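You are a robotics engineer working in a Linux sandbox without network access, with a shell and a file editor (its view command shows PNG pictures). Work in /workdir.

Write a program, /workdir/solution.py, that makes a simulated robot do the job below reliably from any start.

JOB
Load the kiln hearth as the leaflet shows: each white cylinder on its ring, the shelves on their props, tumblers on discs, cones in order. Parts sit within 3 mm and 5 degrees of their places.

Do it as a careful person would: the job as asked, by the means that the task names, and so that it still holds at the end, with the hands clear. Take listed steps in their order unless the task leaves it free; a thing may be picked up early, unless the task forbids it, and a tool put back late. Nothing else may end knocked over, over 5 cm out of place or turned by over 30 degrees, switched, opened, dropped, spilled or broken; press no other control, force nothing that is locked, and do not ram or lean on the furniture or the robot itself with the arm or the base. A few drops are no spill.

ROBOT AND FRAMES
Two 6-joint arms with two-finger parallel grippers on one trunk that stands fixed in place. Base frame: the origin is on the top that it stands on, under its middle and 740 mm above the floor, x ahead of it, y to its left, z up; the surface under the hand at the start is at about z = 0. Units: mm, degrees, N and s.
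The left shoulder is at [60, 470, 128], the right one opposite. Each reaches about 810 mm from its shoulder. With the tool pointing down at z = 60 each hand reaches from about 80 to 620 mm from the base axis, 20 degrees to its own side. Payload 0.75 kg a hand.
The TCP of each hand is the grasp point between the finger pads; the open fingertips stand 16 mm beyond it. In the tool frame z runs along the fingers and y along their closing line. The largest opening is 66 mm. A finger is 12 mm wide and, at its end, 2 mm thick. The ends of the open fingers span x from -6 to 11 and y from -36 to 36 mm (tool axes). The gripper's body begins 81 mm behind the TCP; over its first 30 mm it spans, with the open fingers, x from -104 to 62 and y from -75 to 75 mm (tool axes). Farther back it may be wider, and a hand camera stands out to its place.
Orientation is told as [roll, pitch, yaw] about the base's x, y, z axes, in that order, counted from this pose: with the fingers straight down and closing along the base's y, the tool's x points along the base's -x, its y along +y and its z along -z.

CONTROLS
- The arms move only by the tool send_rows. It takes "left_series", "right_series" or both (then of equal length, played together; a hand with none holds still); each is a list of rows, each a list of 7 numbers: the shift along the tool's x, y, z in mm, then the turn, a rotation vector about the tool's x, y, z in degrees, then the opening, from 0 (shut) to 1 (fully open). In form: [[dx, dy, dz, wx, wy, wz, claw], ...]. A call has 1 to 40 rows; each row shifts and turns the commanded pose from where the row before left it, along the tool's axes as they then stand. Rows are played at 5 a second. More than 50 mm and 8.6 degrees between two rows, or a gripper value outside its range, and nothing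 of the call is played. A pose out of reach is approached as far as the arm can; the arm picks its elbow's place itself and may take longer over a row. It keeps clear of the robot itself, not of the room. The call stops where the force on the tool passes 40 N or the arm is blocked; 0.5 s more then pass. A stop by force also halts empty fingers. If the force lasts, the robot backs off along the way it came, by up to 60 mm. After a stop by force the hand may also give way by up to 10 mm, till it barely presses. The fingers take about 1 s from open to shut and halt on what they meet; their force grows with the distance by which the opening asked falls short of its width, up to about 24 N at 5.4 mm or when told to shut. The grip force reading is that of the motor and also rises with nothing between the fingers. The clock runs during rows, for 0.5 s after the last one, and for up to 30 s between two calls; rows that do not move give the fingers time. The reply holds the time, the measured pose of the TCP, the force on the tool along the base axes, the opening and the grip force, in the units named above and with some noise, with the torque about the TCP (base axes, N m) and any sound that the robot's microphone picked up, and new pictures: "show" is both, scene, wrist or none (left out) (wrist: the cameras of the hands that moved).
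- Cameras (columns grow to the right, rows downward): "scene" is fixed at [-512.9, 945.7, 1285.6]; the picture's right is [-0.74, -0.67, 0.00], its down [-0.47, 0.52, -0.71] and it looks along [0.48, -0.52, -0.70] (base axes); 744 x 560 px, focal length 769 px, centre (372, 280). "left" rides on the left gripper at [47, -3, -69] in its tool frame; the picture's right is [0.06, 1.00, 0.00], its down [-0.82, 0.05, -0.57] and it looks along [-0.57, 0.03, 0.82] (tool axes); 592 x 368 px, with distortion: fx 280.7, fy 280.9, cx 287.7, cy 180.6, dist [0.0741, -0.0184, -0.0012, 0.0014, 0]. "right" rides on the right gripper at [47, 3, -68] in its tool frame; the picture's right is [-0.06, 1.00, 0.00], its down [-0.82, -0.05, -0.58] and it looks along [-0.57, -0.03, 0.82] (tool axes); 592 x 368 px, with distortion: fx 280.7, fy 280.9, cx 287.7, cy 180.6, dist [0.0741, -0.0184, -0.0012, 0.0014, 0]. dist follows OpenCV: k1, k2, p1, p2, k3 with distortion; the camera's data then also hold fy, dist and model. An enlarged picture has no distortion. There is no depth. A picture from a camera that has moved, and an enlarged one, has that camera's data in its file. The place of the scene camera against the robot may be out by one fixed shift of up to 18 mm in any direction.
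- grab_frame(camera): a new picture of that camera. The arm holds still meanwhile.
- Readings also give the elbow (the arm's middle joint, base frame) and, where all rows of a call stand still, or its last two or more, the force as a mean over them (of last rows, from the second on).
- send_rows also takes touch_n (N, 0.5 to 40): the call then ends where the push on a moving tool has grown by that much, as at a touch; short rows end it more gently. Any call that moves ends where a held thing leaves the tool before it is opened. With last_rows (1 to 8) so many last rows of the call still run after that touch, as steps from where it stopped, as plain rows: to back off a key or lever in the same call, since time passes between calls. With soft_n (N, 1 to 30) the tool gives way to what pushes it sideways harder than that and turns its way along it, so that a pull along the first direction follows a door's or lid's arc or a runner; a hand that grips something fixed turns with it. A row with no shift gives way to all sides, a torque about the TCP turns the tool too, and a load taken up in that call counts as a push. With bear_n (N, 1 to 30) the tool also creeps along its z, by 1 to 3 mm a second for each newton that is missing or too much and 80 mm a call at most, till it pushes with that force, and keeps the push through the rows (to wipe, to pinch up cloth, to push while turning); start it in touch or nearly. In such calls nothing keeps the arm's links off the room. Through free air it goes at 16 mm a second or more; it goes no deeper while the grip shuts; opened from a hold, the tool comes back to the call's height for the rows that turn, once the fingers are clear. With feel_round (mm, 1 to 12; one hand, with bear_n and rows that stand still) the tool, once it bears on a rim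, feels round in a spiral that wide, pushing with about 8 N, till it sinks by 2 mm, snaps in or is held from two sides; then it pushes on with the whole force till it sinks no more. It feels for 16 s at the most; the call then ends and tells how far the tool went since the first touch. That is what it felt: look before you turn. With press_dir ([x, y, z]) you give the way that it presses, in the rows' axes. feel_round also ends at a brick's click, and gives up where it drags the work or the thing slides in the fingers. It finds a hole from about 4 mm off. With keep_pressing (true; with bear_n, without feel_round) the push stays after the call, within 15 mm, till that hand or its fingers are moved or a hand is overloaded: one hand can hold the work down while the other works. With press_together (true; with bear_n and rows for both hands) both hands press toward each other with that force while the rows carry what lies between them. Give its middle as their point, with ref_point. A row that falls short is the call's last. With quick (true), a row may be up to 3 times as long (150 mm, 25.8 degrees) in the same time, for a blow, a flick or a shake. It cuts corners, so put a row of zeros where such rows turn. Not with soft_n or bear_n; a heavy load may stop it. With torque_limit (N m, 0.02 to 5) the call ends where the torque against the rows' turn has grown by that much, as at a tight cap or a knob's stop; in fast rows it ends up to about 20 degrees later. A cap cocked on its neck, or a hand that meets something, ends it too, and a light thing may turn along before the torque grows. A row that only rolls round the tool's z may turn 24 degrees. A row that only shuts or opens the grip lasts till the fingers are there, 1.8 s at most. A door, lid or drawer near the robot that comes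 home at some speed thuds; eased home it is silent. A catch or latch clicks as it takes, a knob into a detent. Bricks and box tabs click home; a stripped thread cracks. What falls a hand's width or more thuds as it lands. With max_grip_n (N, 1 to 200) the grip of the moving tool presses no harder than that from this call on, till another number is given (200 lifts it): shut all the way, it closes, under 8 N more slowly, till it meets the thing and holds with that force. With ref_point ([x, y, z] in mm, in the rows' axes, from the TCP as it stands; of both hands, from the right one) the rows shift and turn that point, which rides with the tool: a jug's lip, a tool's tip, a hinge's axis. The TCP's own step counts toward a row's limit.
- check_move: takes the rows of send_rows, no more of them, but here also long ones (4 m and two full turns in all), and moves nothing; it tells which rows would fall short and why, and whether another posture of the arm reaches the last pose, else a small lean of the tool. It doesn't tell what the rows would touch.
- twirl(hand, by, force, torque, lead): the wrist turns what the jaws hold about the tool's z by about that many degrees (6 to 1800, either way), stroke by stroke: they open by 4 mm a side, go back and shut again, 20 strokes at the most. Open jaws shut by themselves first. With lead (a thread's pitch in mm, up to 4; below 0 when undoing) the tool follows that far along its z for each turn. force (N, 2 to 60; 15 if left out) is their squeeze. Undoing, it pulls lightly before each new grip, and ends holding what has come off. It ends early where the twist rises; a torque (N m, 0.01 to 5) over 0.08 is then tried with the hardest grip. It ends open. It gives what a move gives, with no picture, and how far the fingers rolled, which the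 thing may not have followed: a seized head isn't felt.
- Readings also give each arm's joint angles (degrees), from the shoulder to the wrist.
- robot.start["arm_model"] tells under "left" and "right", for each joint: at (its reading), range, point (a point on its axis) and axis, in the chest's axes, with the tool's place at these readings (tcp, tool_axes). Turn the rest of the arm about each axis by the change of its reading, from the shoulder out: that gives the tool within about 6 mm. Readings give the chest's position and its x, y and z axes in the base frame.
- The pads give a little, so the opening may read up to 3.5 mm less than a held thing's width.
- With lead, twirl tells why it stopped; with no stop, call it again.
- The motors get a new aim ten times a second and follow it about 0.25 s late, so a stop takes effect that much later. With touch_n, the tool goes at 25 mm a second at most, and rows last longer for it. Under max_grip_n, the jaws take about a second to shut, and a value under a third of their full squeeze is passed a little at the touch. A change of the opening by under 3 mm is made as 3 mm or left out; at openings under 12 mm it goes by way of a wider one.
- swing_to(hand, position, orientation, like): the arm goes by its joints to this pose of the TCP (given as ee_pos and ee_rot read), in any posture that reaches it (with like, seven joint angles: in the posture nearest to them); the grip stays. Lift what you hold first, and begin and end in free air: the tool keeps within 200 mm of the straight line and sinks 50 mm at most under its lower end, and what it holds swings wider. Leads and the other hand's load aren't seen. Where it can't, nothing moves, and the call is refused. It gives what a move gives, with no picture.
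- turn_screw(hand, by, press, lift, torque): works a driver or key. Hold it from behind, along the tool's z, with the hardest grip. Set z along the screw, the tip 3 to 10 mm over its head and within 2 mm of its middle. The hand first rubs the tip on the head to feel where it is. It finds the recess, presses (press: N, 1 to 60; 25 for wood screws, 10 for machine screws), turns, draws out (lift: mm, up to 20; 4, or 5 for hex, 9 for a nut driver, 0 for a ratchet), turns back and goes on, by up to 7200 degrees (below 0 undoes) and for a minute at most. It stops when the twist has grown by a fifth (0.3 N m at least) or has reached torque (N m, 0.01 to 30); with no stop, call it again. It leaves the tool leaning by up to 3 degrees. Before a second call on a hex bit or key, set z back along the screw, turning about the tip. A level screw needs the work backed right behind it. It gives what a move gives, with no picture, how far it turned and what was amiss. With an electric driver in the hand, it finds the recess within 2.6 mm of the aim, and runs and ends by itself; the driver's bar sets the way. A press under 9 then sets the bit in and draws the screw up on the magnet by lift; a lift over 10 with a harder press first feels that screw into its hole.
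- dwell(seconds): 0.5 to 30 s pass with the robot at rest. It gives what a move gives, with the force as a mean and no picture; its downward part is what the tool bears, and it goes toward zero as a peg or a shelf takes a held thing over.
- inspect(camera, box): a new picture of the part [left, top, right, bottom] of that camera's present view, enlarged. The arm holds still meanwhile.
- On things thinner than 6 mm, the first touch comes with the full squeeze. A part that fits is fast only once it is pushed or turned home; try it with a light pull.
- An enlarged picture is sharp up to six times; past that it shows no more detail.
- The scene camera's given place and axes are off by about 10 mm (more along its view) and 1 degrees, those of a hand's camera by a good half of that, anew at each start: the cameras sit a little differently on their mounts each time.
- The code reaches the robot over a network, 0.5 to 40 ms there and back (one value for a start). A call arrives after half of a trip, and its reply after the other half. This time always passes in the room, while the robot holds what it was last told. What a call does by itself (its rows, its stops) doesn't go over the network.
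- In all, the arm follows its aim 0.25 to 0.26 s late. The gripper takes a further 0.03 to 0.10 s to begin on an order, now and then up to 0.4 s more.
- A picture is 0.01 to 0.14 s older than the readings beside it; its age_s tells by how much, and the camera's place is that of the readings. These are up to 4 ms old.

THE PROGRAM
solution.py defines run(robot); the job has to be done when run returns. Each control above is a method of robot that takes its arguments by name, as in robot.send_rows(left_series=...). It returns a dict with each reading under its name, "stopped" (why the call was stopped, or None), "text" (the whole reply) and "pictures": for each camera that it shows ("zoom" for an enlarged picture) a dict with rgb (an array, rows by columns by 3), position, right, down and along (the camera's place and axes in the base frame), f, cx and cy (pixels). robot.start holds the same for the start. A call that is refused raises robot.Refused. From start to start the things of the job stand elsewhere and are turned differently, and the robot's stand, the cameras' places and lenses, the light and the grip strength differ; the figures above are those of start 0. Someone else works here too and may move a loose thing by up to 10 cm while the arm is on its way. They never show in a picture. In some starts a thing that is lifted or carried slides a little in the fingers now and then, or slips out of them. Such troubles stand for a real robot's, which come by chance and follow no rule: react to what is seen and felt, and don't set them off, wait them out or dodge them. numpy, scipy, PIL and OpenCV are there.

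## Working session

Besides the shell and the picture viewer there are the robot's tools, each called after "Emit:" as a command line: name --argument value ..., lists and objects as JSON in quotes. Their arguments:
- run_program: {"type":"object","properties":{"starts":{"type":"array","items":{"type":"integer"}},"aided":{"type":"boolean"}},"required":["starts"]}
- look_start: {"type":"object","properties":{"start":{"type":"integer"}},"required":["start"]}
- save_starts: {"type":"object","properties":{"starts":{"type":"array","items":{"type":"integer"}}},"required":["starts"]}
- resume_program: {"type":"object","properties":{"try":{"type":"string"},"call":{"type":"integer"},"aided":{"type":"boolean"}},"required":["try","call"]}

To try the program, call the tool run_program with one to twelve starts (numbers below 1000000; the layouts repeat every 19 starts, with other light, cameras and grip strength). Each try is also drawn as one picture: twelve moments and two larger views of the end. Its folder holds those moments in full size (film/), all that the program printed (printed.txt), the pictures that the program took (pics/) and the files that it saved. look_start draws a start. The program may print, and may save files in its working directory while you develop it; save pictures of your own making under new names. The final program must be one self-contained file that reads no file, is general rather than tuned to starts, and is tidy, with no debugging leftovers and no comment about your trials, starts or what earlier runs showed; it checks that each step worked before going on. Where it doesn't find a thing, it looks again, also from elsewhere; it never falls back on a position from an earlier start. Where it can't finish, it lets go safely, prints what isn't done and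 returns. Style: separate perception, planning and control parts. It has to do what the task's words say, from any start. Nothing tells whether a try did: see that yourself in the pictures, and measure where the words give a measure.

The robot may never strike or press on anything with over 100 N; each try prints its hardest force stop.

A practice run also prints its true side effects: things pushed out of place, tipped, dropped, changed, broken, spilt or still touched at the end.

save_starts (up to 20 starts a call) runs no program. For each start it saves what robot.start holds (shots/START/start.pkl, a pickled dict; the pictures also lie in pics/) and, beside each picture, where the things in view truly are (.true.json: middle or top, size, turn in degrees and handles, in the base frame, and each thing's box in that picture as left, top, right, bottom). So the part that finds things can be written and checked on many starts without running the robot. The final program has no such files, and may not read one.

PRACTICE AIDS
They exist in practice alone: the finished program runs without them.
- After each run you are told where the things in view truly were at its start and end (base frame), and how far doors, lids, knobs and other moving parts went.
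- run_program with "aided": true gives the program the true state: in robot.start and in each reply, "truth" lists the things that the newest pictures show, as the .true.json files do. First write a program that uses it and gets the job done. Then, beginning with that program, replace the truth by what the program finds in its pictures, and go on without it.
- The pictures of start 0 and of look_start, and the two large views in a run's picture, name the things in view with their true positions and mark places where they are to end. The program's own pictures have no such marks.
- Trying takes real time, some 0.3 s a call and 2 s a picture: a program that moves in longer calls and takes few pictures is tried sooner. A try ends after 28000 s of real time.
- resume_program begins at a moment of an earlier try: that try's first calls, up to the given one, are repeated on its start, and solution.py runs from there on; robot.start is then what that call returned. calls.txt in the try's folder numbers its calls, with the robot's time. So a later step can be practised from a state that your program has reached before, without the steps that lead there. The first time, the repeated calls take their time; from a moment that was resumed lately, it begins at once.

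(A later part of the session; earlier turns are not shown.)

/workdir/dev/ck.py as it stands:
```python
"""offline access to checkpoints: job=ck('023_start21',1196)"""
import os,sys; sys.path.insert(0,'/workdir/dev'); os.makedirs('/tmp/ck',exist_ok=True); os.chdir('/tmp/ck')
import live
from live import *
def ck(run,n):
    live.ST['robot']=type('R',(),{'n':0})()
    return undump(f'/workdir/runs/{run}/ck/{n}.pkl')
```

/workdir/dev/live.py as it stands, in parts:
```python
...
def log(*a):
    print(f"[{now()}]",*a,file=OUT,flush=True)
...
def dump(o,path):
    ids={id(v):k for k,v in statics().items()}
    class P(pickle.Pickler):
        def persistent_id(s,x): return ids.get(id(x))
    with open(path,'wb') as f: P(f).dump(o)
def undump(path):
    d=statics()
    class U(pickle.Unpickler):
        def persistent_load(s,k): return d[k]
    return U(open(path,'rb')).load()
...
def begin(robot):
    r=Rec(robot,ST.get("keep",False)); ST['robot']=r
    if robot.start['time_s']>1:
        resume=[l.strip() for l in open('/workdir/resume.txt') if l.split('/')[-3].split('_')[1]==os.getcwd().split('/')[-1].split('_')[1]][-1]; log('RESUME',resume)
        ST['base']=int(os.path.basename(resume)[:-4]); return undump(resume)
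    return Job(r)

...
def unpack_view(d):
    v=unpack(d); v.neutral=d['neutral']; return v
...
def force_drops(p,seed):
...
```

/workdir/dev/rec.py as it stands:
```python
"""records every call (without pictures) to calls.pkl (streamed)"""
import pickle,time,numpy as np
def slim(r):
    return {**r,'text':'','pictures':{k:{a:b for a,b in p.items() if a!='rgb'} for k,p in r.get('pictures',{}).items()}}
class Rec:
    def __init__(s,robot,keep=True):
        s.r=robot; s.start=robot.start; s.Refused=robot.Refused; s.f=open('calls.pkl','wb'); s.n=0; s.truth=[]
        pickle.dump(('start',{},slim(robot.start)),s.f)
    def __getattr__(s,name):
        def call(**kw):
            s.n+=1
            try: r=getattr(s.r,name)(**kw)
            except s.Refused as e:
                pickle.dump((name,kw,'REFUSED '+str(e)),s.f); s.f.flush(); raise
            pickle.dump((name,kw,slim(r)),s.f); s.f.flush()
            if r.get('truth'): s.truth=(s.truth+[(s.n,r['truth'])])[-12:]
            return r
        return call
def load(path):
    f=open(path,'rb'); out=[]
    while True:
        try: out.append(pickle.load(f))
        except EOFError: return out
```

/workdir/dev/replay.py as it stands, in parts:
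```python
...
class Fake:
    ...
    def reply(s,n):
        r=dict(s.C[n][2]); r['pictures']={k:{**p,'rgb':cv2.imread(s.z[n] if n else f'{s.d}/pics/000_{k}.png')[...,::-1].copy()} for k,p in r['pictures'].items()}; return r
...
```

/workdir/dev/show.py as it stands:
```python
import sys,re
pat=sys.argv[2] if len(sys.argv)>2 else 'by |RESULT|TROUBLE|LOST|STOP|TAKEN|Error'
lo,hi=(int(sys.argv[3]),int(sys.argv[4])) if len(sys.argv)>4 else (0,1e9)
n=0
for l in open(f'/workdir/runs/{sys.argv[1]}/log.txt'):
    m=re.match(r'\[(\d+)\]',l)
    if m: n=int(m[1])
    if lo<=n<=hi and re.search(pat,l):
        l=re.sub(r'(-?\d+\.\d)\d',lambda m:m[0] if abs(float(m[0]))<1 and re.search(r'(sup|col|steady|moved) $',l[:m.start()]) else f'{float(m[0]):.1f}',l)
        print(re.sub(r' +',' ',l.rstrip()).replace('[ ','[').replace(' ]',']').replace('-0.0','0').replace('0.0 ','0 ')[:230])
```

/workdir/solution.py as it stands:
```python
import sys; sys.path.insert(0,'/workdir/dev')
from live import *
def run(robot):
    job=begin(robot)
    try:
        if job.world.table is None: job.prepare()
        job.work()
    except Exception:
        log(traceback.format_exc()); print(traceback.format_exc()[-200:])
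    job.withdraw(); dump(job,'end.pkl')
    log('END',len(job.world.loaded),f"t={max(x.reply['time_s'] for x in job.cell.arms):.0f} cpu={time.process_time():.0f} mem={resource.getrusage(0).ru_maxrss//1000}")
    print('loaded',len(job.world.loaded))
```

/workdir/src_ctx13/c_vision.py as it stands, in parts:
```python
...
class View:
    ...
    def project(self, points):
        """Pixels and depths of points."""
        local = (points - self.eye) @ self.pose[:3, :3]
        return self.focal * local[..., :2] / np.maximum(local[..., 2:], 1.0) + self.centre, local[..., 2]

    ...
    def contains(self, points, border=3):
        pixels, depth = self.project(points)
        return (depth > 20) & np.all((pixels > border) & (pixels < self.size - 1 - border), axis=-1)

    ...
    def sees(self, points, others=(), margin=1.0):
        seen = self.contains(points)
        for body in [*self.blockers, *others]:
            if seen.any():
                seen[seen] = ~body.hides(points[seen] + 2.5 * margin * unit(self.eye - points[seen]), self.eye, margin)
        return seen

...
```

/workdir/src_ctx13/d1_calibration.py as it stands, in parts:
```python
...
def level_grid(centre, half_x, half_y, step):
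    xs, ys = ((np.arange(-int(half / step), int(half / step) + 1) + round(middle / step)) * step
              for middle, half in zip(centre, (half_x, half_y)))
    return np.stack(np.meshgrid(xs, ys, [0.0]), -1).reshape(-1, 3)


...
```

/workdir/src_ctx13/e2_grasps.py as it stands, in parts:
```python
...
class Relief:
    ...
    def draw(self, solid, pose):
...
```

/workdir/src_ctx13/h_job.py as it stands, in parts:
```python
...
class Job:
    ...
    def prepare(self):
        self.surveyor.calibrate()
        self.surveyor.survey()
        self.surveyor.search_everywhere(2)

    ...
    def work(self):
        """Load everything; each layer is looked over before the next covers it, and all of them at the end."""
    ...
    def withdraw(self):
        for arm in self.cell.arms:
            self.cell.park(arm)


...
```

```bash
cd /workdir/dev; cat mont.py; cat > fmv.py <<'EOF'
"""view crops of a find dump: fmv.py path x y z half"""
from ck import *
def load(p):
    live.ST['robot']=type('R',(),{'n':0})()
    D=undump(p); D['views']=[unpack_view(v) for v in D['views']]
    a,b=D['grid']; D['grid']=level_grid((a[:2]+b[:2])/2,*np.abs(b-a)[:2]/2+.01,GRID); return D
def crops(V,P,half,bodies=(),others=(),n=8,size=330):
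    out=[]
    V=[v for v in V if v.contains(P[None],10)[0]]
    V=sorted(V,key=lambda v:-(v.sees(P[None]+[[0,0,0]])[0]+.2)*v.focal/np.linalg.norm(v.eye-P))[:n]
    for v in V:
        u,d=v.project(P); r=half*v.focal/d; k=size/(2*r)
        im=draw(v,list(bodies),others,k=k)
        c=(u+.5)*k; im=cv2.getRectSubPix(im,(size,size),(float(c[0]),float(c[1]))); out.append(im)
    return out
def save(out,cols=4,name='m'):
    while len(out)%cols: out.append(np.zeros_like(out[0]))
    cv2.imwrite(f'/workdir/pics/{name}.png',np.vstack([np.hstack(out[i:i+cols]) for i in range(0,len(out),cols)]))
if __name__=='__main__':
    D=load(sys.argv[1]); save(crops(D['views'],np.array([*map(float,sys.argv[2:5])]),float(sys.argv[5])))
EOF
grep -n "def level_grid" -A8 ../src/*.py; python fmv.py /workdir/data/fm161/304_find.pkl 328 101 33 90
```

```text
import sys,glob,cv2,numpy as np
def mont(ims,cols,out,size=None,labels=None):
    if size: ims=[cv2.resize(i,size,interpolation=cv2.INTER_AREA) for i in ims]
    H=max(i.shape[0] for i in ims);W=max(i.shape[1] for i in ims)
    rows=(len(ims)+cols-1)//cols
    M=np.zeros((rows*H,cols*W,3),np.uint8)
    for k,i in enumerate(ims):
        y,x=k//cols*H,k%cols*W
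        M[y:y+i.shape[0],x:x+i.shape[1]]=i
        if labels: cv2.putText(M,str(labels[k]),(x+4,y+16),0,0.5,(0,0,255),2)
    cv2.imwrite(out,M)
if __name__=='__main__':
    cols=int(sys.argv[1]); fs=sys.argv[2:]
    size=None
    if 'x' in fs[0] and fs[0][0].isdigit(): size=tuple(map(int,fs[0].split('x'))); fs=fs[1:]
    mont([cv2.imread(f) for f in fs],cols,'/workdir/pics/m.png',size,[f.split('/')[-1][:-4] for f in fs])
../src/d1_calibration.py:72:def level_grid(centre, half_x, half_y, step):
../src/d1_calibration.py-73-    xs, ys = ((np.arange(-int(half / step), int(half / step) + 1) + round(middle / step)) * step
../src/d1_calibration.py-74-              for middle, half in zip(centre, (half_x, half_y)))
../src/d1_calibration.py-75-    return np.stack(np.meshgrid(xs, ys, [0.0]), -1).reshape(-1, 3)
../src/d1_calibration.py-76-
../src/d1_calibration.py-77-
../src/d1_calibration.py-78-def best_ratings(ratings, offsets, count, apart):
../src/d1_calibration.py-79-    """Row and column of the best ratings whose offsets lie apart from each other."""
../src/d1_calibration.py-80-    rows, best = ratings.argmax(0), ratings.max(0)
```

View /workdir/pics/m.png

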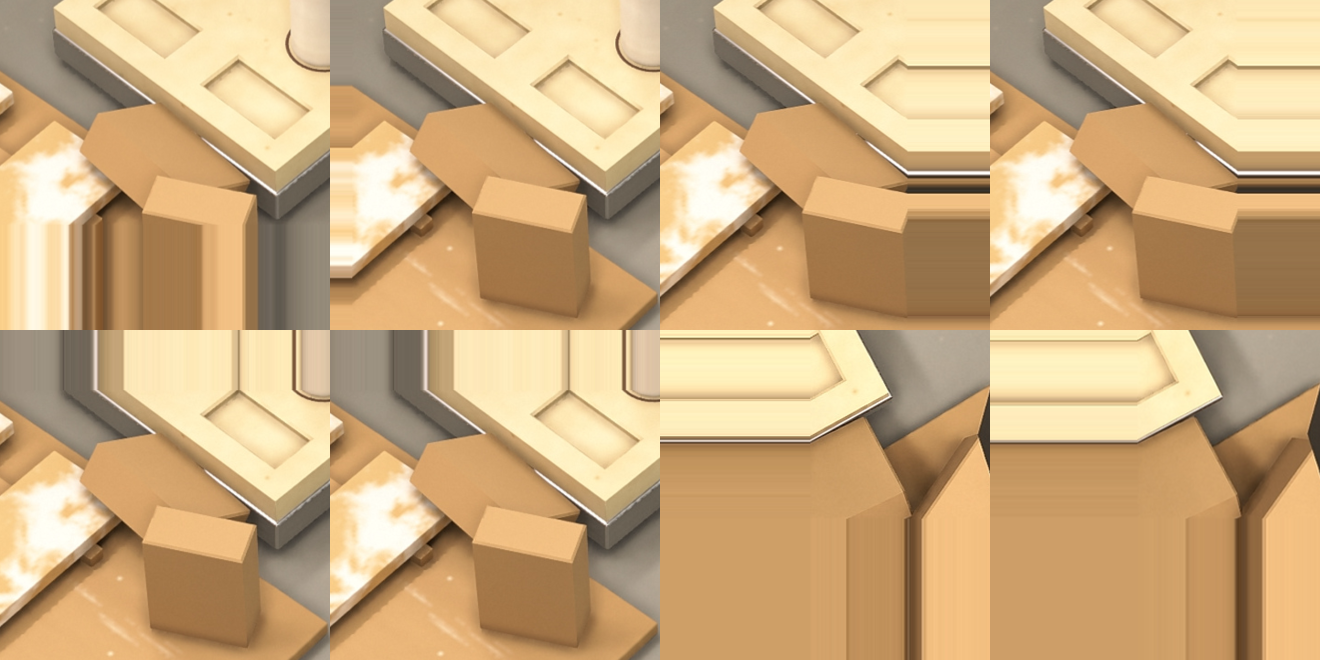

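```bash
cd /workdir; cat > dev/drop_stub.py <<'EOF'
import sys; sys.path.insert(0,'/workdir/dev')
from live import *
def run(robot):
    job=begin(robot); ST.update(cap=3000,fails=40)
    force_drops(0.55,int(os.getcwd().split('start')[-1])+ST['base'])
    try:
        if job.world.table is None: job.prepare()
        job.work()
    except Exception:
        log(traceback.format_exc()); print(traceback.format_exc()[-200:])
    job.withdraw(); dump(job,'end.pkl')
    log('END',len(job.world.loaded),f"t={max(x.reply['time_s'] for x in job.cell.arms):.0f} cpu={time.process_time():.0f} mem={resource.getrusage(0).ru_maxrss//1000}")
    print('loaded',len(job.world.loaded))
EOF
cp dev/drop_stub.py solution.py
```

```text
(no output)
```

Emit:
run_program --starts '[210,211,213,215,216]' --aided true

```text
start 210: the program ran to its end; ended at 2841 s after 3065 calls; force stops 0; side effects: none; picture: runs/038_start210/film.png
truly, at the start (base frame, mm): kiln hearth middle [280.0, -113.0, 23.0], turned -93.0 degrees; shelf prop middle [249.0, 270.0, 47.0], turned -126.0 degrees; shelf prop middle [102.0, 160.0, 38.0], turned -15.0 degrees; shelf prop middle [181.0, 171.0, 47.0], turned -72.0 degrees; shelf prop middle [94.0, 255.0, 38.0], turned 10.0 degrees; narrow porcelain cylinder middle [109.0, -598.0, 30.0], turned -173.0 degrees; medium porcelain cylinder middle [592.0, -568.0, 27.0], turned 4.0 degrees; wide porcelain cylinder middle [255.0, -451.0, 33.0], turned 5.0 degrees; kiln shelf middle [412.0, 175.0, 22.0], turned -90.0 degrees; firing disc middle [62.0, -321.0, 4.0], turned -156.0 degrees; dipped tumbler middle [344.0, -351.0, 35.0], turned -169.0 degrees; kiln shelf middle [322.0, 175.0, 22.0], turned -90.0 degrees; firing disc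 middle [501.0, -464.0, 4.0], turned 176.0 degrees; dipped tumbler middle [332.0, -412.0, 35.0], turned -90.0 degrees; cone plaque middle [253.0, -347.0, 16.0], turned -66.0 degrees; witness cone middle [361.0, -587.0, 2.0], turned -175.0 degrees
truly, at the end (base frame, mm): kiln hearth middle [280.0, -113.0, 23.0], turned -93.0 degrees; shelf prop middle [247.0, -206.0, 79.0], turned -93.0 degrees; shelf prop middle [257.0, -17.0, 79.0], turned -93.0 degrees; shelf prop middle [333.0, -209.0, 79.0], turned -93.0 degrees; shelf prop middle [343.0, -22.0, 79.0], turned 87.0 degrees; narrow porcelain cylinder middle [254.0, -71.0, 76.0], turned 161.0 degrees; medium porcelain cylinder middle [249.0, -144.0, 73.0], turned 141.0 degrees; wide porcelain cylinder middle [337.0, -116.0, 70.0], turned -56.0 degrees; kiln shelf middle [468.0, 24.0, 25.0], turned -92.0 degrees; firing disc middle [62.0, -321.0, 4.0], turned -156.0 degrees; dipped tumbler middle [344.0, -351.0, 35.0], turned -169.0 degrees; kiln shelf middle [328.0, -116.0, 121.0], turned -94.0 degrees; firing disc middle [501.0, -464.0, 4.0], turned 176.0 degrees; dipped tumbler middle [332.0, -412.0, 35.0], turned -90.0 degrees; cone plaque middle [253.0, -347.0, 16.0], turned -66.0 degrees; witness cone middle [361.0, -587.0, 2.0], turned -175.0 degrees
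lanner.failures)>ST.get('fails',12): raise RuntimeError('dev cap')
                                                                                 ^^^^^^^^^^^^^^^^^^^^^^^^^^^^^
RuntimeError: dev cap

loaded 6

start 211: the program ran to its end; ended at 56 s after 36 calls; force stops 0; side effects: none; picture: runs/038_start211/film.png
truly, at the start (base frame, mm): kiln hearth middle [357.0, 36.0, 23.0], turned -92.0 degrees; shelf prop middle [168.0, 314.0, 38.0], turned -113.0 degrees; shelf prop middle [199.0, 129.0, 38.0], turned -17.0 degrees; shelf prop middle [200.0, 349.0, 38.0], turned -180.0 degrees; shelf prop middle [272.0, 274.0, 47.0], turned 83.0 degrees; narrow porcelain cylinder middle [583.0, -307.0, 30.0], turned -55.0 degrees; medium porcelain cylinder middle [425.0, -347.0, 36.0], turned -169.0 degrees; wide porcelain cylinder middle [312.0, -257.0, 33.0], turned -157.0 degrees; kiln shelf middle [462.0, 325.0, 22.0], turned -90.0 degrees; firing disc middle [305.0, -177.0, 13.0], turned -90.0 degrees; dipped tumbler middle [392.0, -182.0, 35.0], turned -49.0 degrees; kiln shelf middle [372.0, 325.0, 22.0], turned -90.0 degrees; firing disc middle [260.0, -435.0, 4.0], turned -120.0 degrees; dipped tumbler middle [382.0, -262.0, 35.0], turned -90.0 degrees; cone plaque middle [147.0, -184.0, 7.0], turned -130.0 degrees; witness cone middle [150.0, -314.0, 30.0], turned 62.0 degrees
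truly, at the end (base frame, mm): kiln hearth middle [357.0, 36.0, 23.0], turned -92.0 degrees; shelf prop middle [168.0, 314.0, 38.0], turned -113.0 degrees; shelf prop middle [199.0, 129.0, 38.0], turned -17.0 degrees; shelf prop middle [200.0, 349.0, 38.0], turned -180.0 degrees; shelf prop middle [272.0, 274.0, 47.0], turned 83.0 degrees; narrow porcelain cylinder middle [583.0, -307.0, 30.0], turned -55.0 degrees; medium porcelain cylinder middle [425.0, -347.0, 36.0], turned -169.0 degrees; wide porcelain cylinder middle [312.0, -257.0, 33.0], turned -157.0 degrees; kiln shelf middle [462.0, 325.0, 22.0], turned -90.0 degrees; firing disc middle [305.0, -177.0, 13.0], turned -90.0 degrees; dipped tumbler middle [392.0, -182.0, 35.0], turned -49.0 degrees; kiln shelf middle [372.0, 325.0, 22.0], turned -90.0 degrees; firing disc middle [260.0, -435.0, 4.0], turned -120.0 degrees; dipped tumbler middle [382.0, -262.0, 35.0], turned -90.0 degrees; cone plaque middle [147.0, -184.0, 7.0], turned -130.0 degrees; witness cone middle [150.0, -314.0, 30.0], turned 62.0 degrees
ene()
                     ~~~~~~~~~~~~~~~~~~~~~^^
  File "/workdir/src/g2_survey.py", line 29, in sight_from_scene
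    raise Trouble("the hearth was not found")
lib.Trouble: the hearth was not found

loaded 0

start 213: the program ran to its end; ended at 2903 s after 2995 calls; force stops 0; side effects: none; picture: runs/038_start213/film.png
truly, at the start (base frame, mm): kiln hearth middle [342.0, -73.0, 23.0], turned -101.0 degrees; shelf prop middle [169.0, 213.0, 38.0], turned -56.0 degrees; shelf prop middle [272.0, 114.0, 47.0], turned -179.0 degrees; shelf prop middle [166.0, 364.0, 38.0], turned 23.0 degrees; shelf prop middle [581.0, 296.0, 38.0], turned 32.0 degrees; narrow porcelain cylinder middle [334.0, -538.0, 30.0], turned 108.0 degrees; medium porcelain cylinder middle [393.0, -442.0, 36.0], turned 123.0 degrees; wide porcelain cylinder middle [421.0, -643.0, 24.0], turned -109.0 degrees; kiln shelf middle [462.0, 225.0, 22.0], turned -90.0 degrees; firing disc middle [565.0, -517.0, 4.0], turned -91.0 degrees; dipped tumbler middle [587.0, -384.0, 26.0], turned -134.0 degrees; kiln shelf middle [372.0, 225.0, 22.0], turned -90.0 degrees; firing disc middle [431.0, -269.0, 13.0], turned -13.0 degrees; dipped tumbler middle [382.0, -362.0, 35.0], turned -90.0 degrees; cone plaque middle [184.0, -313.0, 13.0], turned 18.0 degrees; witness cone middle [177.0, -419.0, 30.0], turned 89.0 degrees
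truly, at the end (base frame, mm): kiln hearth middle [342.0, -73.0, 23.0], turned -101.0 degrees; shelf prop middle [332.0, 24.0, 79.0], turned 80.0 degrees; shelf prop middle [382.0, -176.0, 79.0], turned 79.0 degrees; shelf prop middle [413.0, -13.0, 60.0], turned -101.0 degrees; shelf prop middle [296.0, -160.0, 79.0], turned -101.0 degrees; narrow porcelain cylinder middle [322.0, -30.0, 76.0], turned 14.0 degrees; medium porcelain cylinder middle [308.0, -101.0, 73.0], turned -179.0 degrees; wide porcelain cylinder middle [399.0, -83.0, 70.0], turned 36.0 degrees; kiln shelf middle [419.0, 118.0, 53.0], turned -91.0 degrees; firing disc middle [565.0, -517.0, 4.0], turned -91.0 degrees; dipped tumbler middle [587.0, -384.0, 26.0], turned -134.0 degrees; kiln shelf middle [371.0, 225.0, 22.0], turned -91.0 degrees; firing disc middle [431.0, -269.0, 13.0], turned -13.0 degrees; dipped tumbler middle [382.0, -362.0, 35.0], turned -90.0 degrees; cone plaque middle [184.0, -313.0, 13.0], turned 18.0 degrees; witness cone middle [177.0, -419.0, 30.0], turned 89.0 degrees
linspace(a, b, int(np.abs(b - a).max() / 2) + 2) for a, b in zip(path, path[1:])])
                                        ~~~^^^^^^^^^^^^^^^^^^^^^^^^^
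ValueError: cannot convert float NaN to integer

loaded 6

start 215: the program ran to its end; ended at 3059 s after 3028 calls; force stops 0; side effects: none; picture: runs/038_start215/film.png
truly, at the start (base frame, mm): kiln hearth middle [354.0, 44.0, 23.0], turned -87.0 degrees; shelf prop middle [220.0, 424.0, 47.0], turned -172.0 degrees; shelf prop middle [160.0, 278.0, 38.0], turned 140.0 degrees; shelf prop middle [177.0, 163.0, 38.0], turned -87.0 degrees; shelf prop middle [670.0, 405.0, 38.0], turned 99.0 degrees; narrow porcelain cylinder middle [634.0, -298.0, 30.0], turned 93.0 degrees; medium porcelain cylinder middle [290.0, -350.0, 36.0], turned -3.0 degrees; wide porcelain cylinder middle [368.0, -363.0, 33.0], turned -122.0 degrees; kiln shelf middle [462.0, 325.0, 22.0], turned -90.0 degrees; firing disc middle [288.0, -196.0, 13.0], turned -90.0 degrees; dipped tumbler middle [459.0, -318.0, 35.0], turned -91.0 degrees; kiln shelf middle [372.0, 325.0, 22.0], turned -90.0 degrees; firing disc middle [429.0, -150.0, 13.0], turned -43.0 degrees; dipped tumbler middle [382.0, -262.0, 35.0], turned -90.0 degrees; cone plaque middle [500.0, -482.0, 7.0], turned -28.0 degrees; witness cone middle [103.0, -167.0, 30.0], turned 152.0 degrees
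truly, at the end (base frame, mm): kiln hearth middle [354.0, 44.0, 23.0], turned -87.0 degrees; shelf prop middle [417.0, -46.0, 79.0], turned -87.0 degrees; shelf prop middle [332.0, -51.0, 79.0], turned -87.0 degrees; shelf prop middle [407.0, 140.0, 79.0], turned 93.0 degrees; shelf prop middle [321.0, 135.0, 79.0], turned -87.0 degrees; narrow porcelain cylinder middle [324.0, 83.0, 76.0], turned -147.0 degrees; medium porcelain cylinder middle [328.0, 9.0, 73.0], turned -148.0 degrees; wide porcelain cylinder middle [412.0, 48.0, 70.0], turned 105.0 degrees; kiln shelf middle [326.0, 42.0, 121.0], turned -87.0 degrees; firing disc middle [408.0, 102.0, 130.0], turned 109.0 degrees; dipped tumbler middle [408.0, 103.0, 160.0], turned -84.0 degrees; kiln shelf middle [412.0, 47.0, 121.0], turned -87.0 degrees; firing disc middle [414.0, -7.0, 130.0], turned -172.0 degrees; dipped tumbler middle [415.0, -7.0, 160.0], turned -145.0 degrees; cone plaque middle [324.0, 82.0, 133.0], turned -87.0 degrees; witness cone middle [574.0, -313.0, 30.0], turned 2.0 degrees
lanner.failures)>ST.get('fails',12): raise RuntimeError('dev cap')
                                                                                 ^^^^^^^^^^^^^^^^^^^^^^^^^^^^^
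RuntimeError: dev cap

loaded 14

start 216: the program ran to its end; ended at 1285 s after 1186 calls; force stops 0; side effects: none; picture: runs/038_start216/film.png
truly, at the start (base frame, mm): kiln hearth middle [355.0, -70.0, 23.0], turned -90.0 degrees; shelf prop middle [250.0, 106.0, 47.0], turned -59.0 degrees; shelf prop middle [136.0, 301.0, 38.0], turned -54.0 degrees; shelf prop middle [198.0, 40.0, 38.0], turned -113.0 degrees; shelf prop middle [166.0, 202.0, 38.0], turned 55.0 degrees; narrow porcelain cylinder middle [479.0, -431.0, 39.0], turned -69.0 degrees; medium porcelain cylinder middle [372.0, -298.0, 36.0], turned 89.0 degrees; wide porcelain cylinder middle [451.0, -316.0, 33.0], turned -160.0 degrees; kiln shelf middle [462.0, 225.0, 22.0], turned -90.0 degrees; firing disc middle [305.0, -277.0, 13.0], turned -90.0 degrees; dipped tumbler middle [386.0, -578.0, 26.0], turned -178.0 degrees; kiln shelf middle [372.0, 225.0, 22.0], turned -90.0 degrees; firing disc middle [306.0, -499.0, 12.0], turned -76.0 degrees; dipped tumbler middle [382.0, -362.0, 35.0], turned -90.0 degrees; cone plaque middle [242.0, -287.0, 16.0], turned -90.0 degrees; witness cone middle [101.0, -260.0, 30.0], turned -148.0 degrees
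truly, at the end (base frame, mm): kiln hearth middle [355.0, -70.0, 23.0], turned -90.0 degrees; shelf prop middle [327.0, -164.0, 79.0], turned 90.0 degrees; shelf prop middle [327.0, 24.0, 79.0], turned 90.0 degrees; shelf prop middle [413.0, -163.0, 79.0], turned 90.0 degrees; shelf prop middle [413.0, 25.0, 79.0], turned 90.0 degrees; narrow porcelain cylinder middle [327.0, -30.0, 76.0], turned -85.0 degrees; medium porcelain cylinder middle [327.0, -104.0, 73.0], turned 92.0 degrees; wide porcelain cylinder middle [413.0, -69.0, 70.0], turned 174.0 degrees; kiln shelf middle [413.0, -69.0, 121.0], turned -90.0 degrees; firing disc middle [414.0, -124.0, 130.0], turned 1.0 degrees; dipped tumbler middle [413.0, -14.0, 160.0], turned -49.0 degrees; kiln shelf middle [328.0, -71.0, 121.0], turned -90.0 degrees; firing disc middle [412.0, -15.0, 130.0], turned 68.0 degrees; dipped tumbler middle [413.0, -124.0, 160.0], turned -12.0 degrees; cone plaque middle [234.0, -202.0, 13.0], turned -84.0 degrees; witness cone middle [101.0, -260.0, 30.0], turned -148.0 degrees
lf.choose(slot)
  File "/workdir/src/h_job.py", line 42, in choose
    raise Trouble(f"no {slot.kind.name} was found that the hands can take")
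lib.Trouble: no plaque was found that the hands can take

loaded 13
```

```bash
cd /workdir; sed -n 1,96p src/d1_calibration.py; ls runs/038_start211/pics | head -30
```

```text
# ======================================================================================================
# Perception: the cameras, and their calibration on the hearth
# ======================================================================================================

class Camera:
    """Takes enlarged pictures, which are free of distortion, around given points."""

    def __init__(self, robot, name, arms):
        self.robot, self.name, self.arms = robot, name, arms
        picture = robot.start["pictures"][name]
        self.size = np.array(picture["rgb"].shape[1::-1], float)
        self.focal, self.centre = picture["f"], np.array([picture["cx"], picture["cy"]])
        self.radial = picture.get("dist", (0, 0))[:2]
        self.neutral = np.zeros(2)

    def box_around(self, points, padding):
        local = transform(inverse(self.pose), points)
        flat = np.clip(local[:, :2] / np.maximum(local[:, 2:], 1), -1.2, 1.2)
        square = dot(flat, flat)[:, None]
        pixels = self.centre + self.focal * flat * (1 + self.radial[0] * square + self.radial[1] * square ** 2)
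        pixels = np.clip(pixels, 0, self.size)
        share = np.clip(((np.ptp(pixels, axis=0) * padding + 10) / self.size).max(), 1 / 6, 1)
        corner = np.clip((pixels.min(0) + pixels.max(0) - share * self.size) / 2, 0, (1 - share) * self.size)
        return np.concatenate([corner, corner + share * self.size])

    def picture(self, box):
        return self.robot.inspect(camera=self.name, box=[int(round(v)) for v in box])["pictures"]["zoom"]

    def view(self, points, padding=1.1):
        return self.view_of_box(self.box_around(points, padding))

    def tiles(self, split):
        """The whole picture as split x split enlarged views."""
        size = self.size / split
        return [self.view_of_box([*size * (i, j), *size * (i + 1, j + 1)]) for i in range(split) for j in range(split)]


class SceneCamera(Camera):
    DRIFT = np.diag(np.repeat([0.8, 0.05], 3) ** 2)   # the covariance of its error, once it is calibrated

    def __init__(self, robot, arms):
        super().__init__(robot, "scene", arms)
        self.given = self.pose = camera_pose(robot.start["pictures"]["scene"])

    def view_of_box(self, box):
        picture = self.picture(box)
        blockers = STAND + [body for arm in self.arms for body in arm.bodies()]
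        return View(picture, self.pose @ inverse(self.given) @ camera_pose(picture), blockers, self.neutral)


class WristCamera(Camera):
    DRIFT = np.diag(np.repeat([1.0, 0.3], 3) ** 2)

    def __init__(self, robot, arm, arms):
        super().__init__(robot, arm.hand, arms)
        self.arm = arm

    @property
    def pose(self):
        return self.arm.model.camera(self.arm.joints)

    def view_of_box(self, box):
        arm, picture = self.arm, self.picture(box)
        arm.note_camera(picture)
        fingers = [Body(solids_shape(*body.shape.solids[:2]), body.pose) for body in arm.bodies()[-2:]]
        others = [body for other in self.arms if other is not arm for body in other.bodies()]
        return View(picture, self.pose, fingers + others + STAND, self.neutral)


def level_grid(centre, half_x, half_y, step):
    xs, ys = ((np.arange(-int(half / step), int(half / step) + 1) + round(middle / step)) * step
              for middle, half in zip(centre, (half_x, half_y)))
    return np.stack(np.meshgrid(xs, ys, [0.0]), -1).reshape(-1, 3)


def best_ratings(ratings, offsets, count, apart):
    """Row and column of the best ratings whose offsets lie apart from each other."""
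    rows, best = ratings.argmax(0), ratings.max(0)
    chosen = []
    while len(chosen) < count and best.max() > 0:
        column = best.argmax()
        chosen.append((rows[column], column))
        best = np.where(np.linalg.norm(offsets - offsets[column], axis=1) < apart, -1, best)
    return chosen


def find_hearth(view, others=()):
    """Look all over the middle of the table; returns the hearth's pose as the view has it, and its support."""
    centre, step = np.array([340.0, 0, 0]), 8.0
    poses = np.array([flat_pose(*centre, yaw) for yaw in np.arange(-40, 41, 4)])
    offsets = level_grid((0, 0), 220, 300, step)
    ratings = rate_poses(view, HEARTH.thinned(260), poses, offsets, step)
    found = [(np.eye(4), 0.0)]
    for row, column in best_ratings(ratings, offsets, 6, 14):
000_left.json
000_left.png
000_right.json
000_right.png
000_scene.json
000_scene.png
006_zoom.json
006_zoom.png
007_zoom.json
007_zoom.png
010_zoom.json
010_zoom.png
014_zoom.json
014_zoom.png
018_zoom.json
018_zoom.png
022_zoom.json
022_zoom.png
026_zoom.json
026_zoom.png
027_zoom.json
027_zoom.png
030_zoom.json
030_zoom.png
031_zoom.json
031_zoom.png
035_zoom.json
035_zoom.png
036_zoom.json
036_zoom.png
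```

```bash
cd /workdir; for s in 210 213 215 216; do echo == $s; python dev/show.py 038_start$s 'TROUBLE|LOST|found|NOTE|FORCED|FAULT|RESULT' 150 4000 | grep -v "forced drop\|slipped out" | cut -c1-110 | head -70; done
```

```text
== 210
[160] RESULT narrow cylinder 0.5 mm 0 deg
[207] RESULT wide cylinder 0.8 mm 0 deg
[223] FORCED DROP medium cylinder [583.5 -569.7 79.9]
[240] found medium cylinder [589.1 -567.7 27.7] tilt 0 sup 0.86 col 0.93
[246] TROUBLE the medium cylinder is not where it should be
[247] LOST the medium cylinder is not where it should be
[262] found medium cylinder [541.2 -518.7 27.9] tilt 0 sup 0.83 col 0.94
[300] RESULT medium cylinder 1.3 mm 0 deg
[319] FORCED DROP prop [236.7 107.0 165.5]
[342] found prop [236.6 113.5 46.2] tilt 0 sup 0.84 col 0.92
[386] RESULT rear right prop 0.2 mm 0.1 deg
[458] RESULT front right prop 1.2 mm 0.1 deg
[496] RESULT rear left prop 0.2 mm 0 deg
[510] FORCED DROP prop [237.4 18.4 209.9]
[531] found prop [240.1 66.3 22.4] tilt 90 sup 0.84 col 0.92
[582] RESULT front left prop 0.9 mm 0.1 deg
[613] FORCED DROP shelf [383.2 24.4 199.4]
[822] found shelf [277.1 278.8 9.9] tilt 175 sup 0.61 col 0.66
[871] RESULT rear shelf 0.9 mm 0.1 deg
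[871] NOTE no transfer
[892] found shelf [276.0 281.5 14.1] tilt 176 sup 0.67 col 0.64
[901] TROUBLE the fingers did not close squarely on the shelf
[905] TROUBLE the shelf is not where it should be
[906] LOST the shelf is not where it should be
[927] found shelf [276.3 298.4 9.8] tilt 4 sup 0.61 col 0.63
[1001] found shelf [341.9 294.7 10.2] tilt 5 sup 0.51 col 0.58
[1001] NOTE no transfer
[1022] found shelf [338.3 296.6 13.2] tilt 4 sup 0.54 col 0.55
[1116] NOTE no transfer
[1137] found shelf [338.1 296.7 13.6] tilt 176 sup 0.53 col 0.59
[1231] found shelf [331.1 -106.6 130.1] tilt 180 sup 0.76 col 0.76
[1284] RESULT front shelf 0.4 mm 0 deg
[1309] FAULT rear shelf inf
[1324] found shelf [280.2 283.2 10.1] tilt 180 sup 0.65 col 0.66
[1398] found shelf [245.2 -99.9 131.6] tilt 180 sup 0.78 col 0.79
[1402] TROUBLE the shelf is not where it should be
[1403] LOST the shelf is not where it should be
[1418] found shelf [249.4 -110.8 131.5] tilt 179 sup 0.54 col 0.76
[1512] found shelf [250.2 -110.3 130.1] tilt 179 sup 0.50 col 0.74
[1563] RESULT rear shelf 1.1 mm 0.1 deg
[1588] FAULT front shelf inf
[1697] found shelf [330.4 -106.5 131.1] tilt 180 sup 0.64 col 0.76
[1778] RESULT front shelf 4.4 mm 1.9 deg
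[1842] RESULT front shelf 4.5 mm 0 deg
[1889] RESULT front shelf 0.5 mm 0.1 deg
[1914] FAULT rear shelf inf
[1929] found shelf [250 -110.5 130.0] tilt 180 sup 0.50 col 0.75
[2003] found shelf [245.1 -100.3 131.1] tilt 180 sup 0.75 col 0.79
[2007] TROUBLE the shelf is not where it should be
[2008] LOST the shelf is not where it should be
[2023] found shelf [249.4 -110.6 130.9] tilt 179 sup 0.55 col 0.75
[2117] found shelf [278.7 297.6 8.3] tilt 4 sup 0.61 col 0.62
[2129] NOTE no transfer
[2149] found shelf [187.9 220.7 16.5] tilt 175 sup 0.59 col 0.66
[2243] found shelf [245.4 -101.0 130.5] tilt 180 sup 0.80 col 0.79
[2247] TROUBLE the shelf is not where it should be
[2248] LOST the shelf is not where it should be
[2263] found shelf [249.4 -110.5 130.9] tilt 179 sup 0.54 col 0.76
[2337] found shelf [275.9 297.6 8.3] tilt 4 sup 0.59 col 0.63
[2361] FAULT front left prop 1.8
[2428] RESULT front left prop 0.8 mm 0.1 deg
[2465] RESULT rear shelf 1.4 mm 0 deg
[2465] NOTE no transfer
[2486] found shelf [269.3 305.2 20.4] tilt 4 sup 0.56 col 0.60
[2580] found shelf [265.9 96.4 8.1] tilt 4 sup 0.60 col 0.54
[2580] NOTE no transfer
[2601] found shelf [315.7 40 17.8] tilt 12 sup 0.57 col 0.70
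[2695] found shelf [275.6 297.4 8.2] tilt 4 sup 0.54 col 0.65
[2695] NOTE no transfer
[2715] found shelf [278.3 299.2 11.6] tilt 176 sup 0.64 col 0.63
== 213
[166] RESULT narrow cylinder 1.4 mm 0 deg
[209] RESULT wide cylinder 0.3 mm 0 deg
[230] FORCED DROP medium cylinder [379.5 -440.3 142.1]
[247] found medium cylinder [378.5 -438.8 36.5] tilt 0 sup 0.87 col 0.90
[253] TROUBLE the medium cylinder is not where it should be
[254] LOST the medium cylinder is not where it should be
[269] found medium cylinder [466.1 -417.9 36.7] tilt 0 sup 0.86 col 0.91
[286] TROUBLE the right arm stopped: stopped in row 8 (right hand): the held thing left the tool; the commande
[302] found medium cylinder [467.9 -424.1 36.6] tilt 0 sup 0.86 col 0.89
[341] RESULT medium cylinder 0.2 mm 0 deg
[360] FORCED DROP prop [273.6 110.6 95.0]
[379] LOST the prop is not where it should be
[394] found prop [134.9 -146.3 37.5] tilt 0 sup 0.89 col 0.94
[448] RESULT rear right prop 0.6 mm 0 deg
[491] RESULT front right prop 0.9 mm 0.1 deg
[511] FORCED DROP prop [182.6 202.9 132.7]
[531] found prop [234.1 243.7 21.9] tilt 90 sup 0.83 col 0.59
[575] RESULT rear left prop 1.2 mm 0 deg
[594] FORCED DROP prop [274.5 147.6 111.9]
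[614] found prop [256.3 156.7 21.9] tilt 90 sup 0.82 col 0.87
[658] RESULT front left prop 0.9 mm 0.1 deg
[692] FORCED DROP shelf [459.2 136.3 167.7]
[713] found shelf [468.6 105.6 22.1] tilt 1 sup 0.58 col 0.67
[808] found shelf [466.0 110.1 22.7] tilt 1 sup 0.63 col 0.69
[846] TROUBLE the shelf is not where it should be
[847] LOST the shelf is not where it should be
[1056] FAULT wide cylinder inf
[1056] FAULT rear left prop inf
[1071] found wide cylinder [397.6 -99.4 70.5] tilt 0 sup 0.82 col 0.80
[1323] RESULT wide cylinder 0.6 mm 0 deg
[1494] NOTE no transfer
[1589] found shelf [440.2 249.7 24.2] tilt 175 sup 0.50 col 0.64
[1664] NOTE no transfer
[1854] NOTE no transfer
[2024] NOTE no transfer
[2194] found prop [288.7 25.0 94.8] tilt 0 sup 0.54 col 0.50
[2198] TROUBLE the prop is not where it should be
[2198] LOST the prop is not where it should be
[2213] found prop [288.1 25.6 95.3] tilt 3 sup 0.45 col 0.42
[2335] TROUBLE the fingers did not close squarely on the prop
[2352] TROUBLE the prop is not where it should be
[2353] LOST the prop is not where it should be
[2368] found prop [291.9 21.4 92.2] tilt 1 sup 0.45 col 0.49
[2463] found prop [291.5 21.9 92.7] tilt 1 sup 0.46 col 0.51
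[2477] TROUBLE the prop is not where it should be
[2478] LOST the prop is not where it should be
[2493] found prop [415.0 -10.3 59.5] tilt 89 sup 0.51 col 0.63
[2568] found prop [284.9 29.1 97.5] tilt 2 sup 0.48 col 0.48
[2582] TROUBLE the prop is not where it should be
[2583] LOST the prop is not where it should be
[2598] found prop [415.2 -10.6 59.3] tilt 89 sup 0.53 col 0.57
[2693] found prop [415.0 -10.1 59.8] tilt 89 sup 0.47 col 0.64
[2713] TROUBLE the prop is not where it should be
[2714] LOST the prop is not where it should be
[2729] found prop [414.9 -11.0 59.7] tilt 79 sup 0.56 col 0.67
[2824] found prop [414.8 -10.9 60.0] tilt 79 sup 0.55 col 0.70
[2838] TROUBLE the prop is not where it should be
[2839] LOST the prop is not where it should be
[2854] found prop [414.4 -10.5 60.2] tilt 79 sup 0.58 col 0.64
[2929] found prop [289.4 24.2 94.2] tilt 0 sup 0.46 col 0.48
[2943] TROUBLE the prop is not where it should be
[2944] LOST the prop is not where it should be
[2959] found prop [415.3 -11.4 59.4] tilt 78 sup 0.50 col 0.58
== 215
[212] found prop [220.6 424.5 45.6] tilt 1 sup 0.66 col 0.93
[253] RESULT narrow cylinder 0.8 mm 0 deg
[271] FORCED DROP wide cylinder [334.1 -181.3 346.0]
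[288] found wide cylinder [376.5 -159.3 33.4] tilt 0 sup 0.89 col 0.93
[292] TROUBLE the disc is no longer where it was
[293] LOST the disc is no longer where it was
[308] found disc [109.0 -265.9 8.7] tilt 1 sup 0.83 col 0.96
[360] RESULT wide cylinder 0.7 mm 0 deg
[378] FORCED DROP medium cylinder [291.1 -338.4 156.4]
[395] found medium cylinder [284.2 -335.1 36.5] tilt 0 sup 0.90 col 0.95
[441] RESULT medium cylinder 0.8 mm 0 deg
[460] FORCED DROP prop [252.1 409.8 133.6]
[482] found prop [248.9 415.9 45.4] tilt 0 sup 0.78 col 0.94
[519] RESULT rear right prop 0.7 mm 0 deg
[558] RESULT front right prop 0.5 mm 0.2 deg
[595] RESULT rear left prop 1.0 mm 0 deg
[630] RESULT front left prop 0.6 mm 0.2 deg
[678] RESULT rear shelf 0.2 mm 0.2 deg
[696] FORCED DROP shelf [407.0 213.3 187.6]
[883] found shelf [391.5 427.8 6.8] tilt 1 sup 0.55 col 0.61
[907] FAULT rear shelf 1.7
[942] TROUBLE the shelf is not where it should be
[943] LOST the shelf is not where it should be
[958] found shelf [412.5 46.7 120.8] tilt 1 sup 0.62 col 0.79
[1051] found shelf [411.3 44.8 122.8] tilt 2 sup 0.72 col 0.81
[1077] FORCED DROP shelf [413.5 43.7 161.5]
[1094] found shelf [413.8 45.1 121.5] tilt 2 sup 0.68 col 0.78
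[1149] RESULT rear shelf 0.8 mm 0.3 deg
[1149] NOTE no transfer
[1170] found shelf [408.6 298.4 21.0] tilt 176 sup 0.46 col 0.80
[1265] TROUBLE the shelf is not where it should be
[1266] LOST the shelf is not where it should be
[1360] found shelf [385.9 429.5 11.9] tilt 2 sup 0.48 col 0.62
[1360] NOTE no transfer
[1381] found shelf [418.9 265.8 25.8] tilt 9 sup 0.69 col 0.82
[1394] TROUBLE the left arm has no free way
[1398] LOST the shelf had to be let go
[1418] found shelf [411.6 299.7 26.9] tilt 8 sup 0.60 col 0.82
[1546] RESULT front shelf 0.7 mm 0.2 deg
[1570] FAULT rear shelf 2.6
[1570] FAULT front shelf 1.3
[1606] RESULT rear shelf 0.2 mm 0.2 deg
[1644] RESULT front shelf 1.0 mm 0.4 deg
[1674] FORCED DROP disc [437.8 -101.2 194.9]
[1691] found disc [462.4 -113.3 7.9] tilt 8 sup 0.74 col 0.94
[1715] FAULT front right prop inf
[1715] FAULT front shelf inf
[1823] found prop [282.8 5.6 83.2] tilt 24 sup 0.46 col 0.64
[1896] found shelf [386.6 429.9 12.9] tilt 2 sup 0.53 col 0.62
[1900] TROUBLE the prop is not where it should be
[1901] LOST the prop is not where it should be
[1916] found prop [282.7 4.5 81.5] tilt 24 sup 0.51 col 0.62
[2033] FAULT narrow cylinder inf
[2033] FAULT medium cylinder inf
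[2048] found medium cylinder [326.8 59.0 73.5] tilt 0 sup 0.74 col 0.90
[2048] found narrow cylinder [324.4 99.8 76.3] tilt 0 sup 0.89 col 0.91
[2094] FORCED DROP medium cylinder [323.3 100.4 212.8]
[2114] found medium cylinder [320.7 99.1 73.5] tilt 0 sup 0.86 col 0.91
[2196] RESULT narrow cylinder 0.5 mm 0 deg
[2198] TROUBLE the prop is not where it should be
[2199] LOST the prop is not where it should be
[2214] found prop [330.9 -14.0 58.8] tilt 91 sup 0.78 col 0.95
[2291] RESULT medium cylinder 0.9 mm 0 deg
[2310] FORCED DROP prop [317.4 -116.9 181.3]
[2327] found prop [287.4 -189.0 21.8] tilt 90 sup 0.67 col 0.95
[2378] RESULT front right prop 0.7 mm 0.4 deg
[2381] TROUBLE there is no room for that grasp on the shelf
[2382] NOTE no transfer
[2403] found shelf [384.9 430.2 14.4] tilt 2 sup 0.51 col 0.63
[2496] found shelf [408.7 52.6 128.2] tilt 179 sup 0.71 col 0.81
== 216
[167] RESULT narrow cylinder 0.2 mm 0 deg
[210] RESULT wide cylinder 0.4 mm 0 deg
[228] FORCED DROP medium cylinder [368.3 -219.2 130.4]
[245] found medium cylinder [368.8 -221.8 31.2] tilt 7 sup 0.82 col 0.96
[295] RESULT medium cylinder 0.2 mm 0 deg
[311] FORCED DROP prop [201.8 38.2 105.2]
[333] found prop [196.9 40.6 38.3] tilt 0 sup 0.85 col 0.98
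[386] RESULT rear right prop 0.3 mm 0.1 deg
[406] FORCED DROP prop [240.2 84.4 190.9]
[429] found prop [248.3 59. 37.5] tilt 43 sup 0.77 col 0.96
[445] TROUBLE there is no room for that grasp on the prop
[498] RESULT front right prop 0.4 mm 0.4 deg
[536] RESULT rear left prop 1.1 mm 0.3 deg
[572] RESULT front left prop 0.5 mm 0.2 deg
[603] FORCED DROP shelf [442.5 229.9 130.5]
[626] found shelf [443.5 224.3 21.4] tilt 179 sup 0.90 col 0.72
[682] RESULT rear shelf 0.1 mm 0 deg
[698] TROUBLE the left arm stopped: stopped in row 10 (left hand): the held thing left the tool; the commanded
[720] found shelf [363.8 227.2 22.7] tilt 1 sup 0.89 col 0.73
[754] RESULT front shelf 1.2 mm 0.1 deg
[778] FAULT front shelf 0.8
[811] RESULT front shelf 1.4 mm 0.2 deg
[841] FORCED DROP disc [312.2 -497.7 70.2]
[858] found disc [308.5 -513.1 9.5] tilt 11 sup 0.81 col 0.95
[903] RESULT left disc 1.2 mm 0 deg
[941] RESULT right disc 1.1 mm 0 deg
[958] FORCED DROP green tumbler [394.1 -571.9 97.2]
[975] found green tumbler [385.3 -570.4 29.4] tilt 0 sup 0.72 col 0.83
[1016] RESULT green tumbler 0.6 mm 0 deg
[1061] RESULT blue tumbler 1.3 mm 0 deg
[1082] FORCED DROP plaque [280.4 -204.1 193.3]
[1099] found plaque [234.0 -201.6 12.4] tilt 174 sup 0.81 col 0.98
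[1111] NOTE no transfer
[1126] found plaque [234.2 -201.9 12.2] tilt 174 sup 0.81 col 0.97
[1126] NOTE no transfer
[1141] found plaque [234.2 -201.9 12.2] tilt 174 sup 0.82 col 0.97
[1141] NOTE no transfer
[1156] found plaque [234.1 -201.8 12.3] tilt 174 sup 0.83 col 0.97
[1156] NOTE no transfer
[1171] found plaque [234.2 -201.9 12.2] tilt 174 sup 0.82 col 0.98
[1171] NOTE no transfer
[1186] found plaque [234.1 -201.8 12.3] tilt 174 sup 0.83 col 0.97
 raise Trouble(f"no {slot.kind.name} was found that the hands can take")
lib.Trouble: no plaque was found that the hands can take
```

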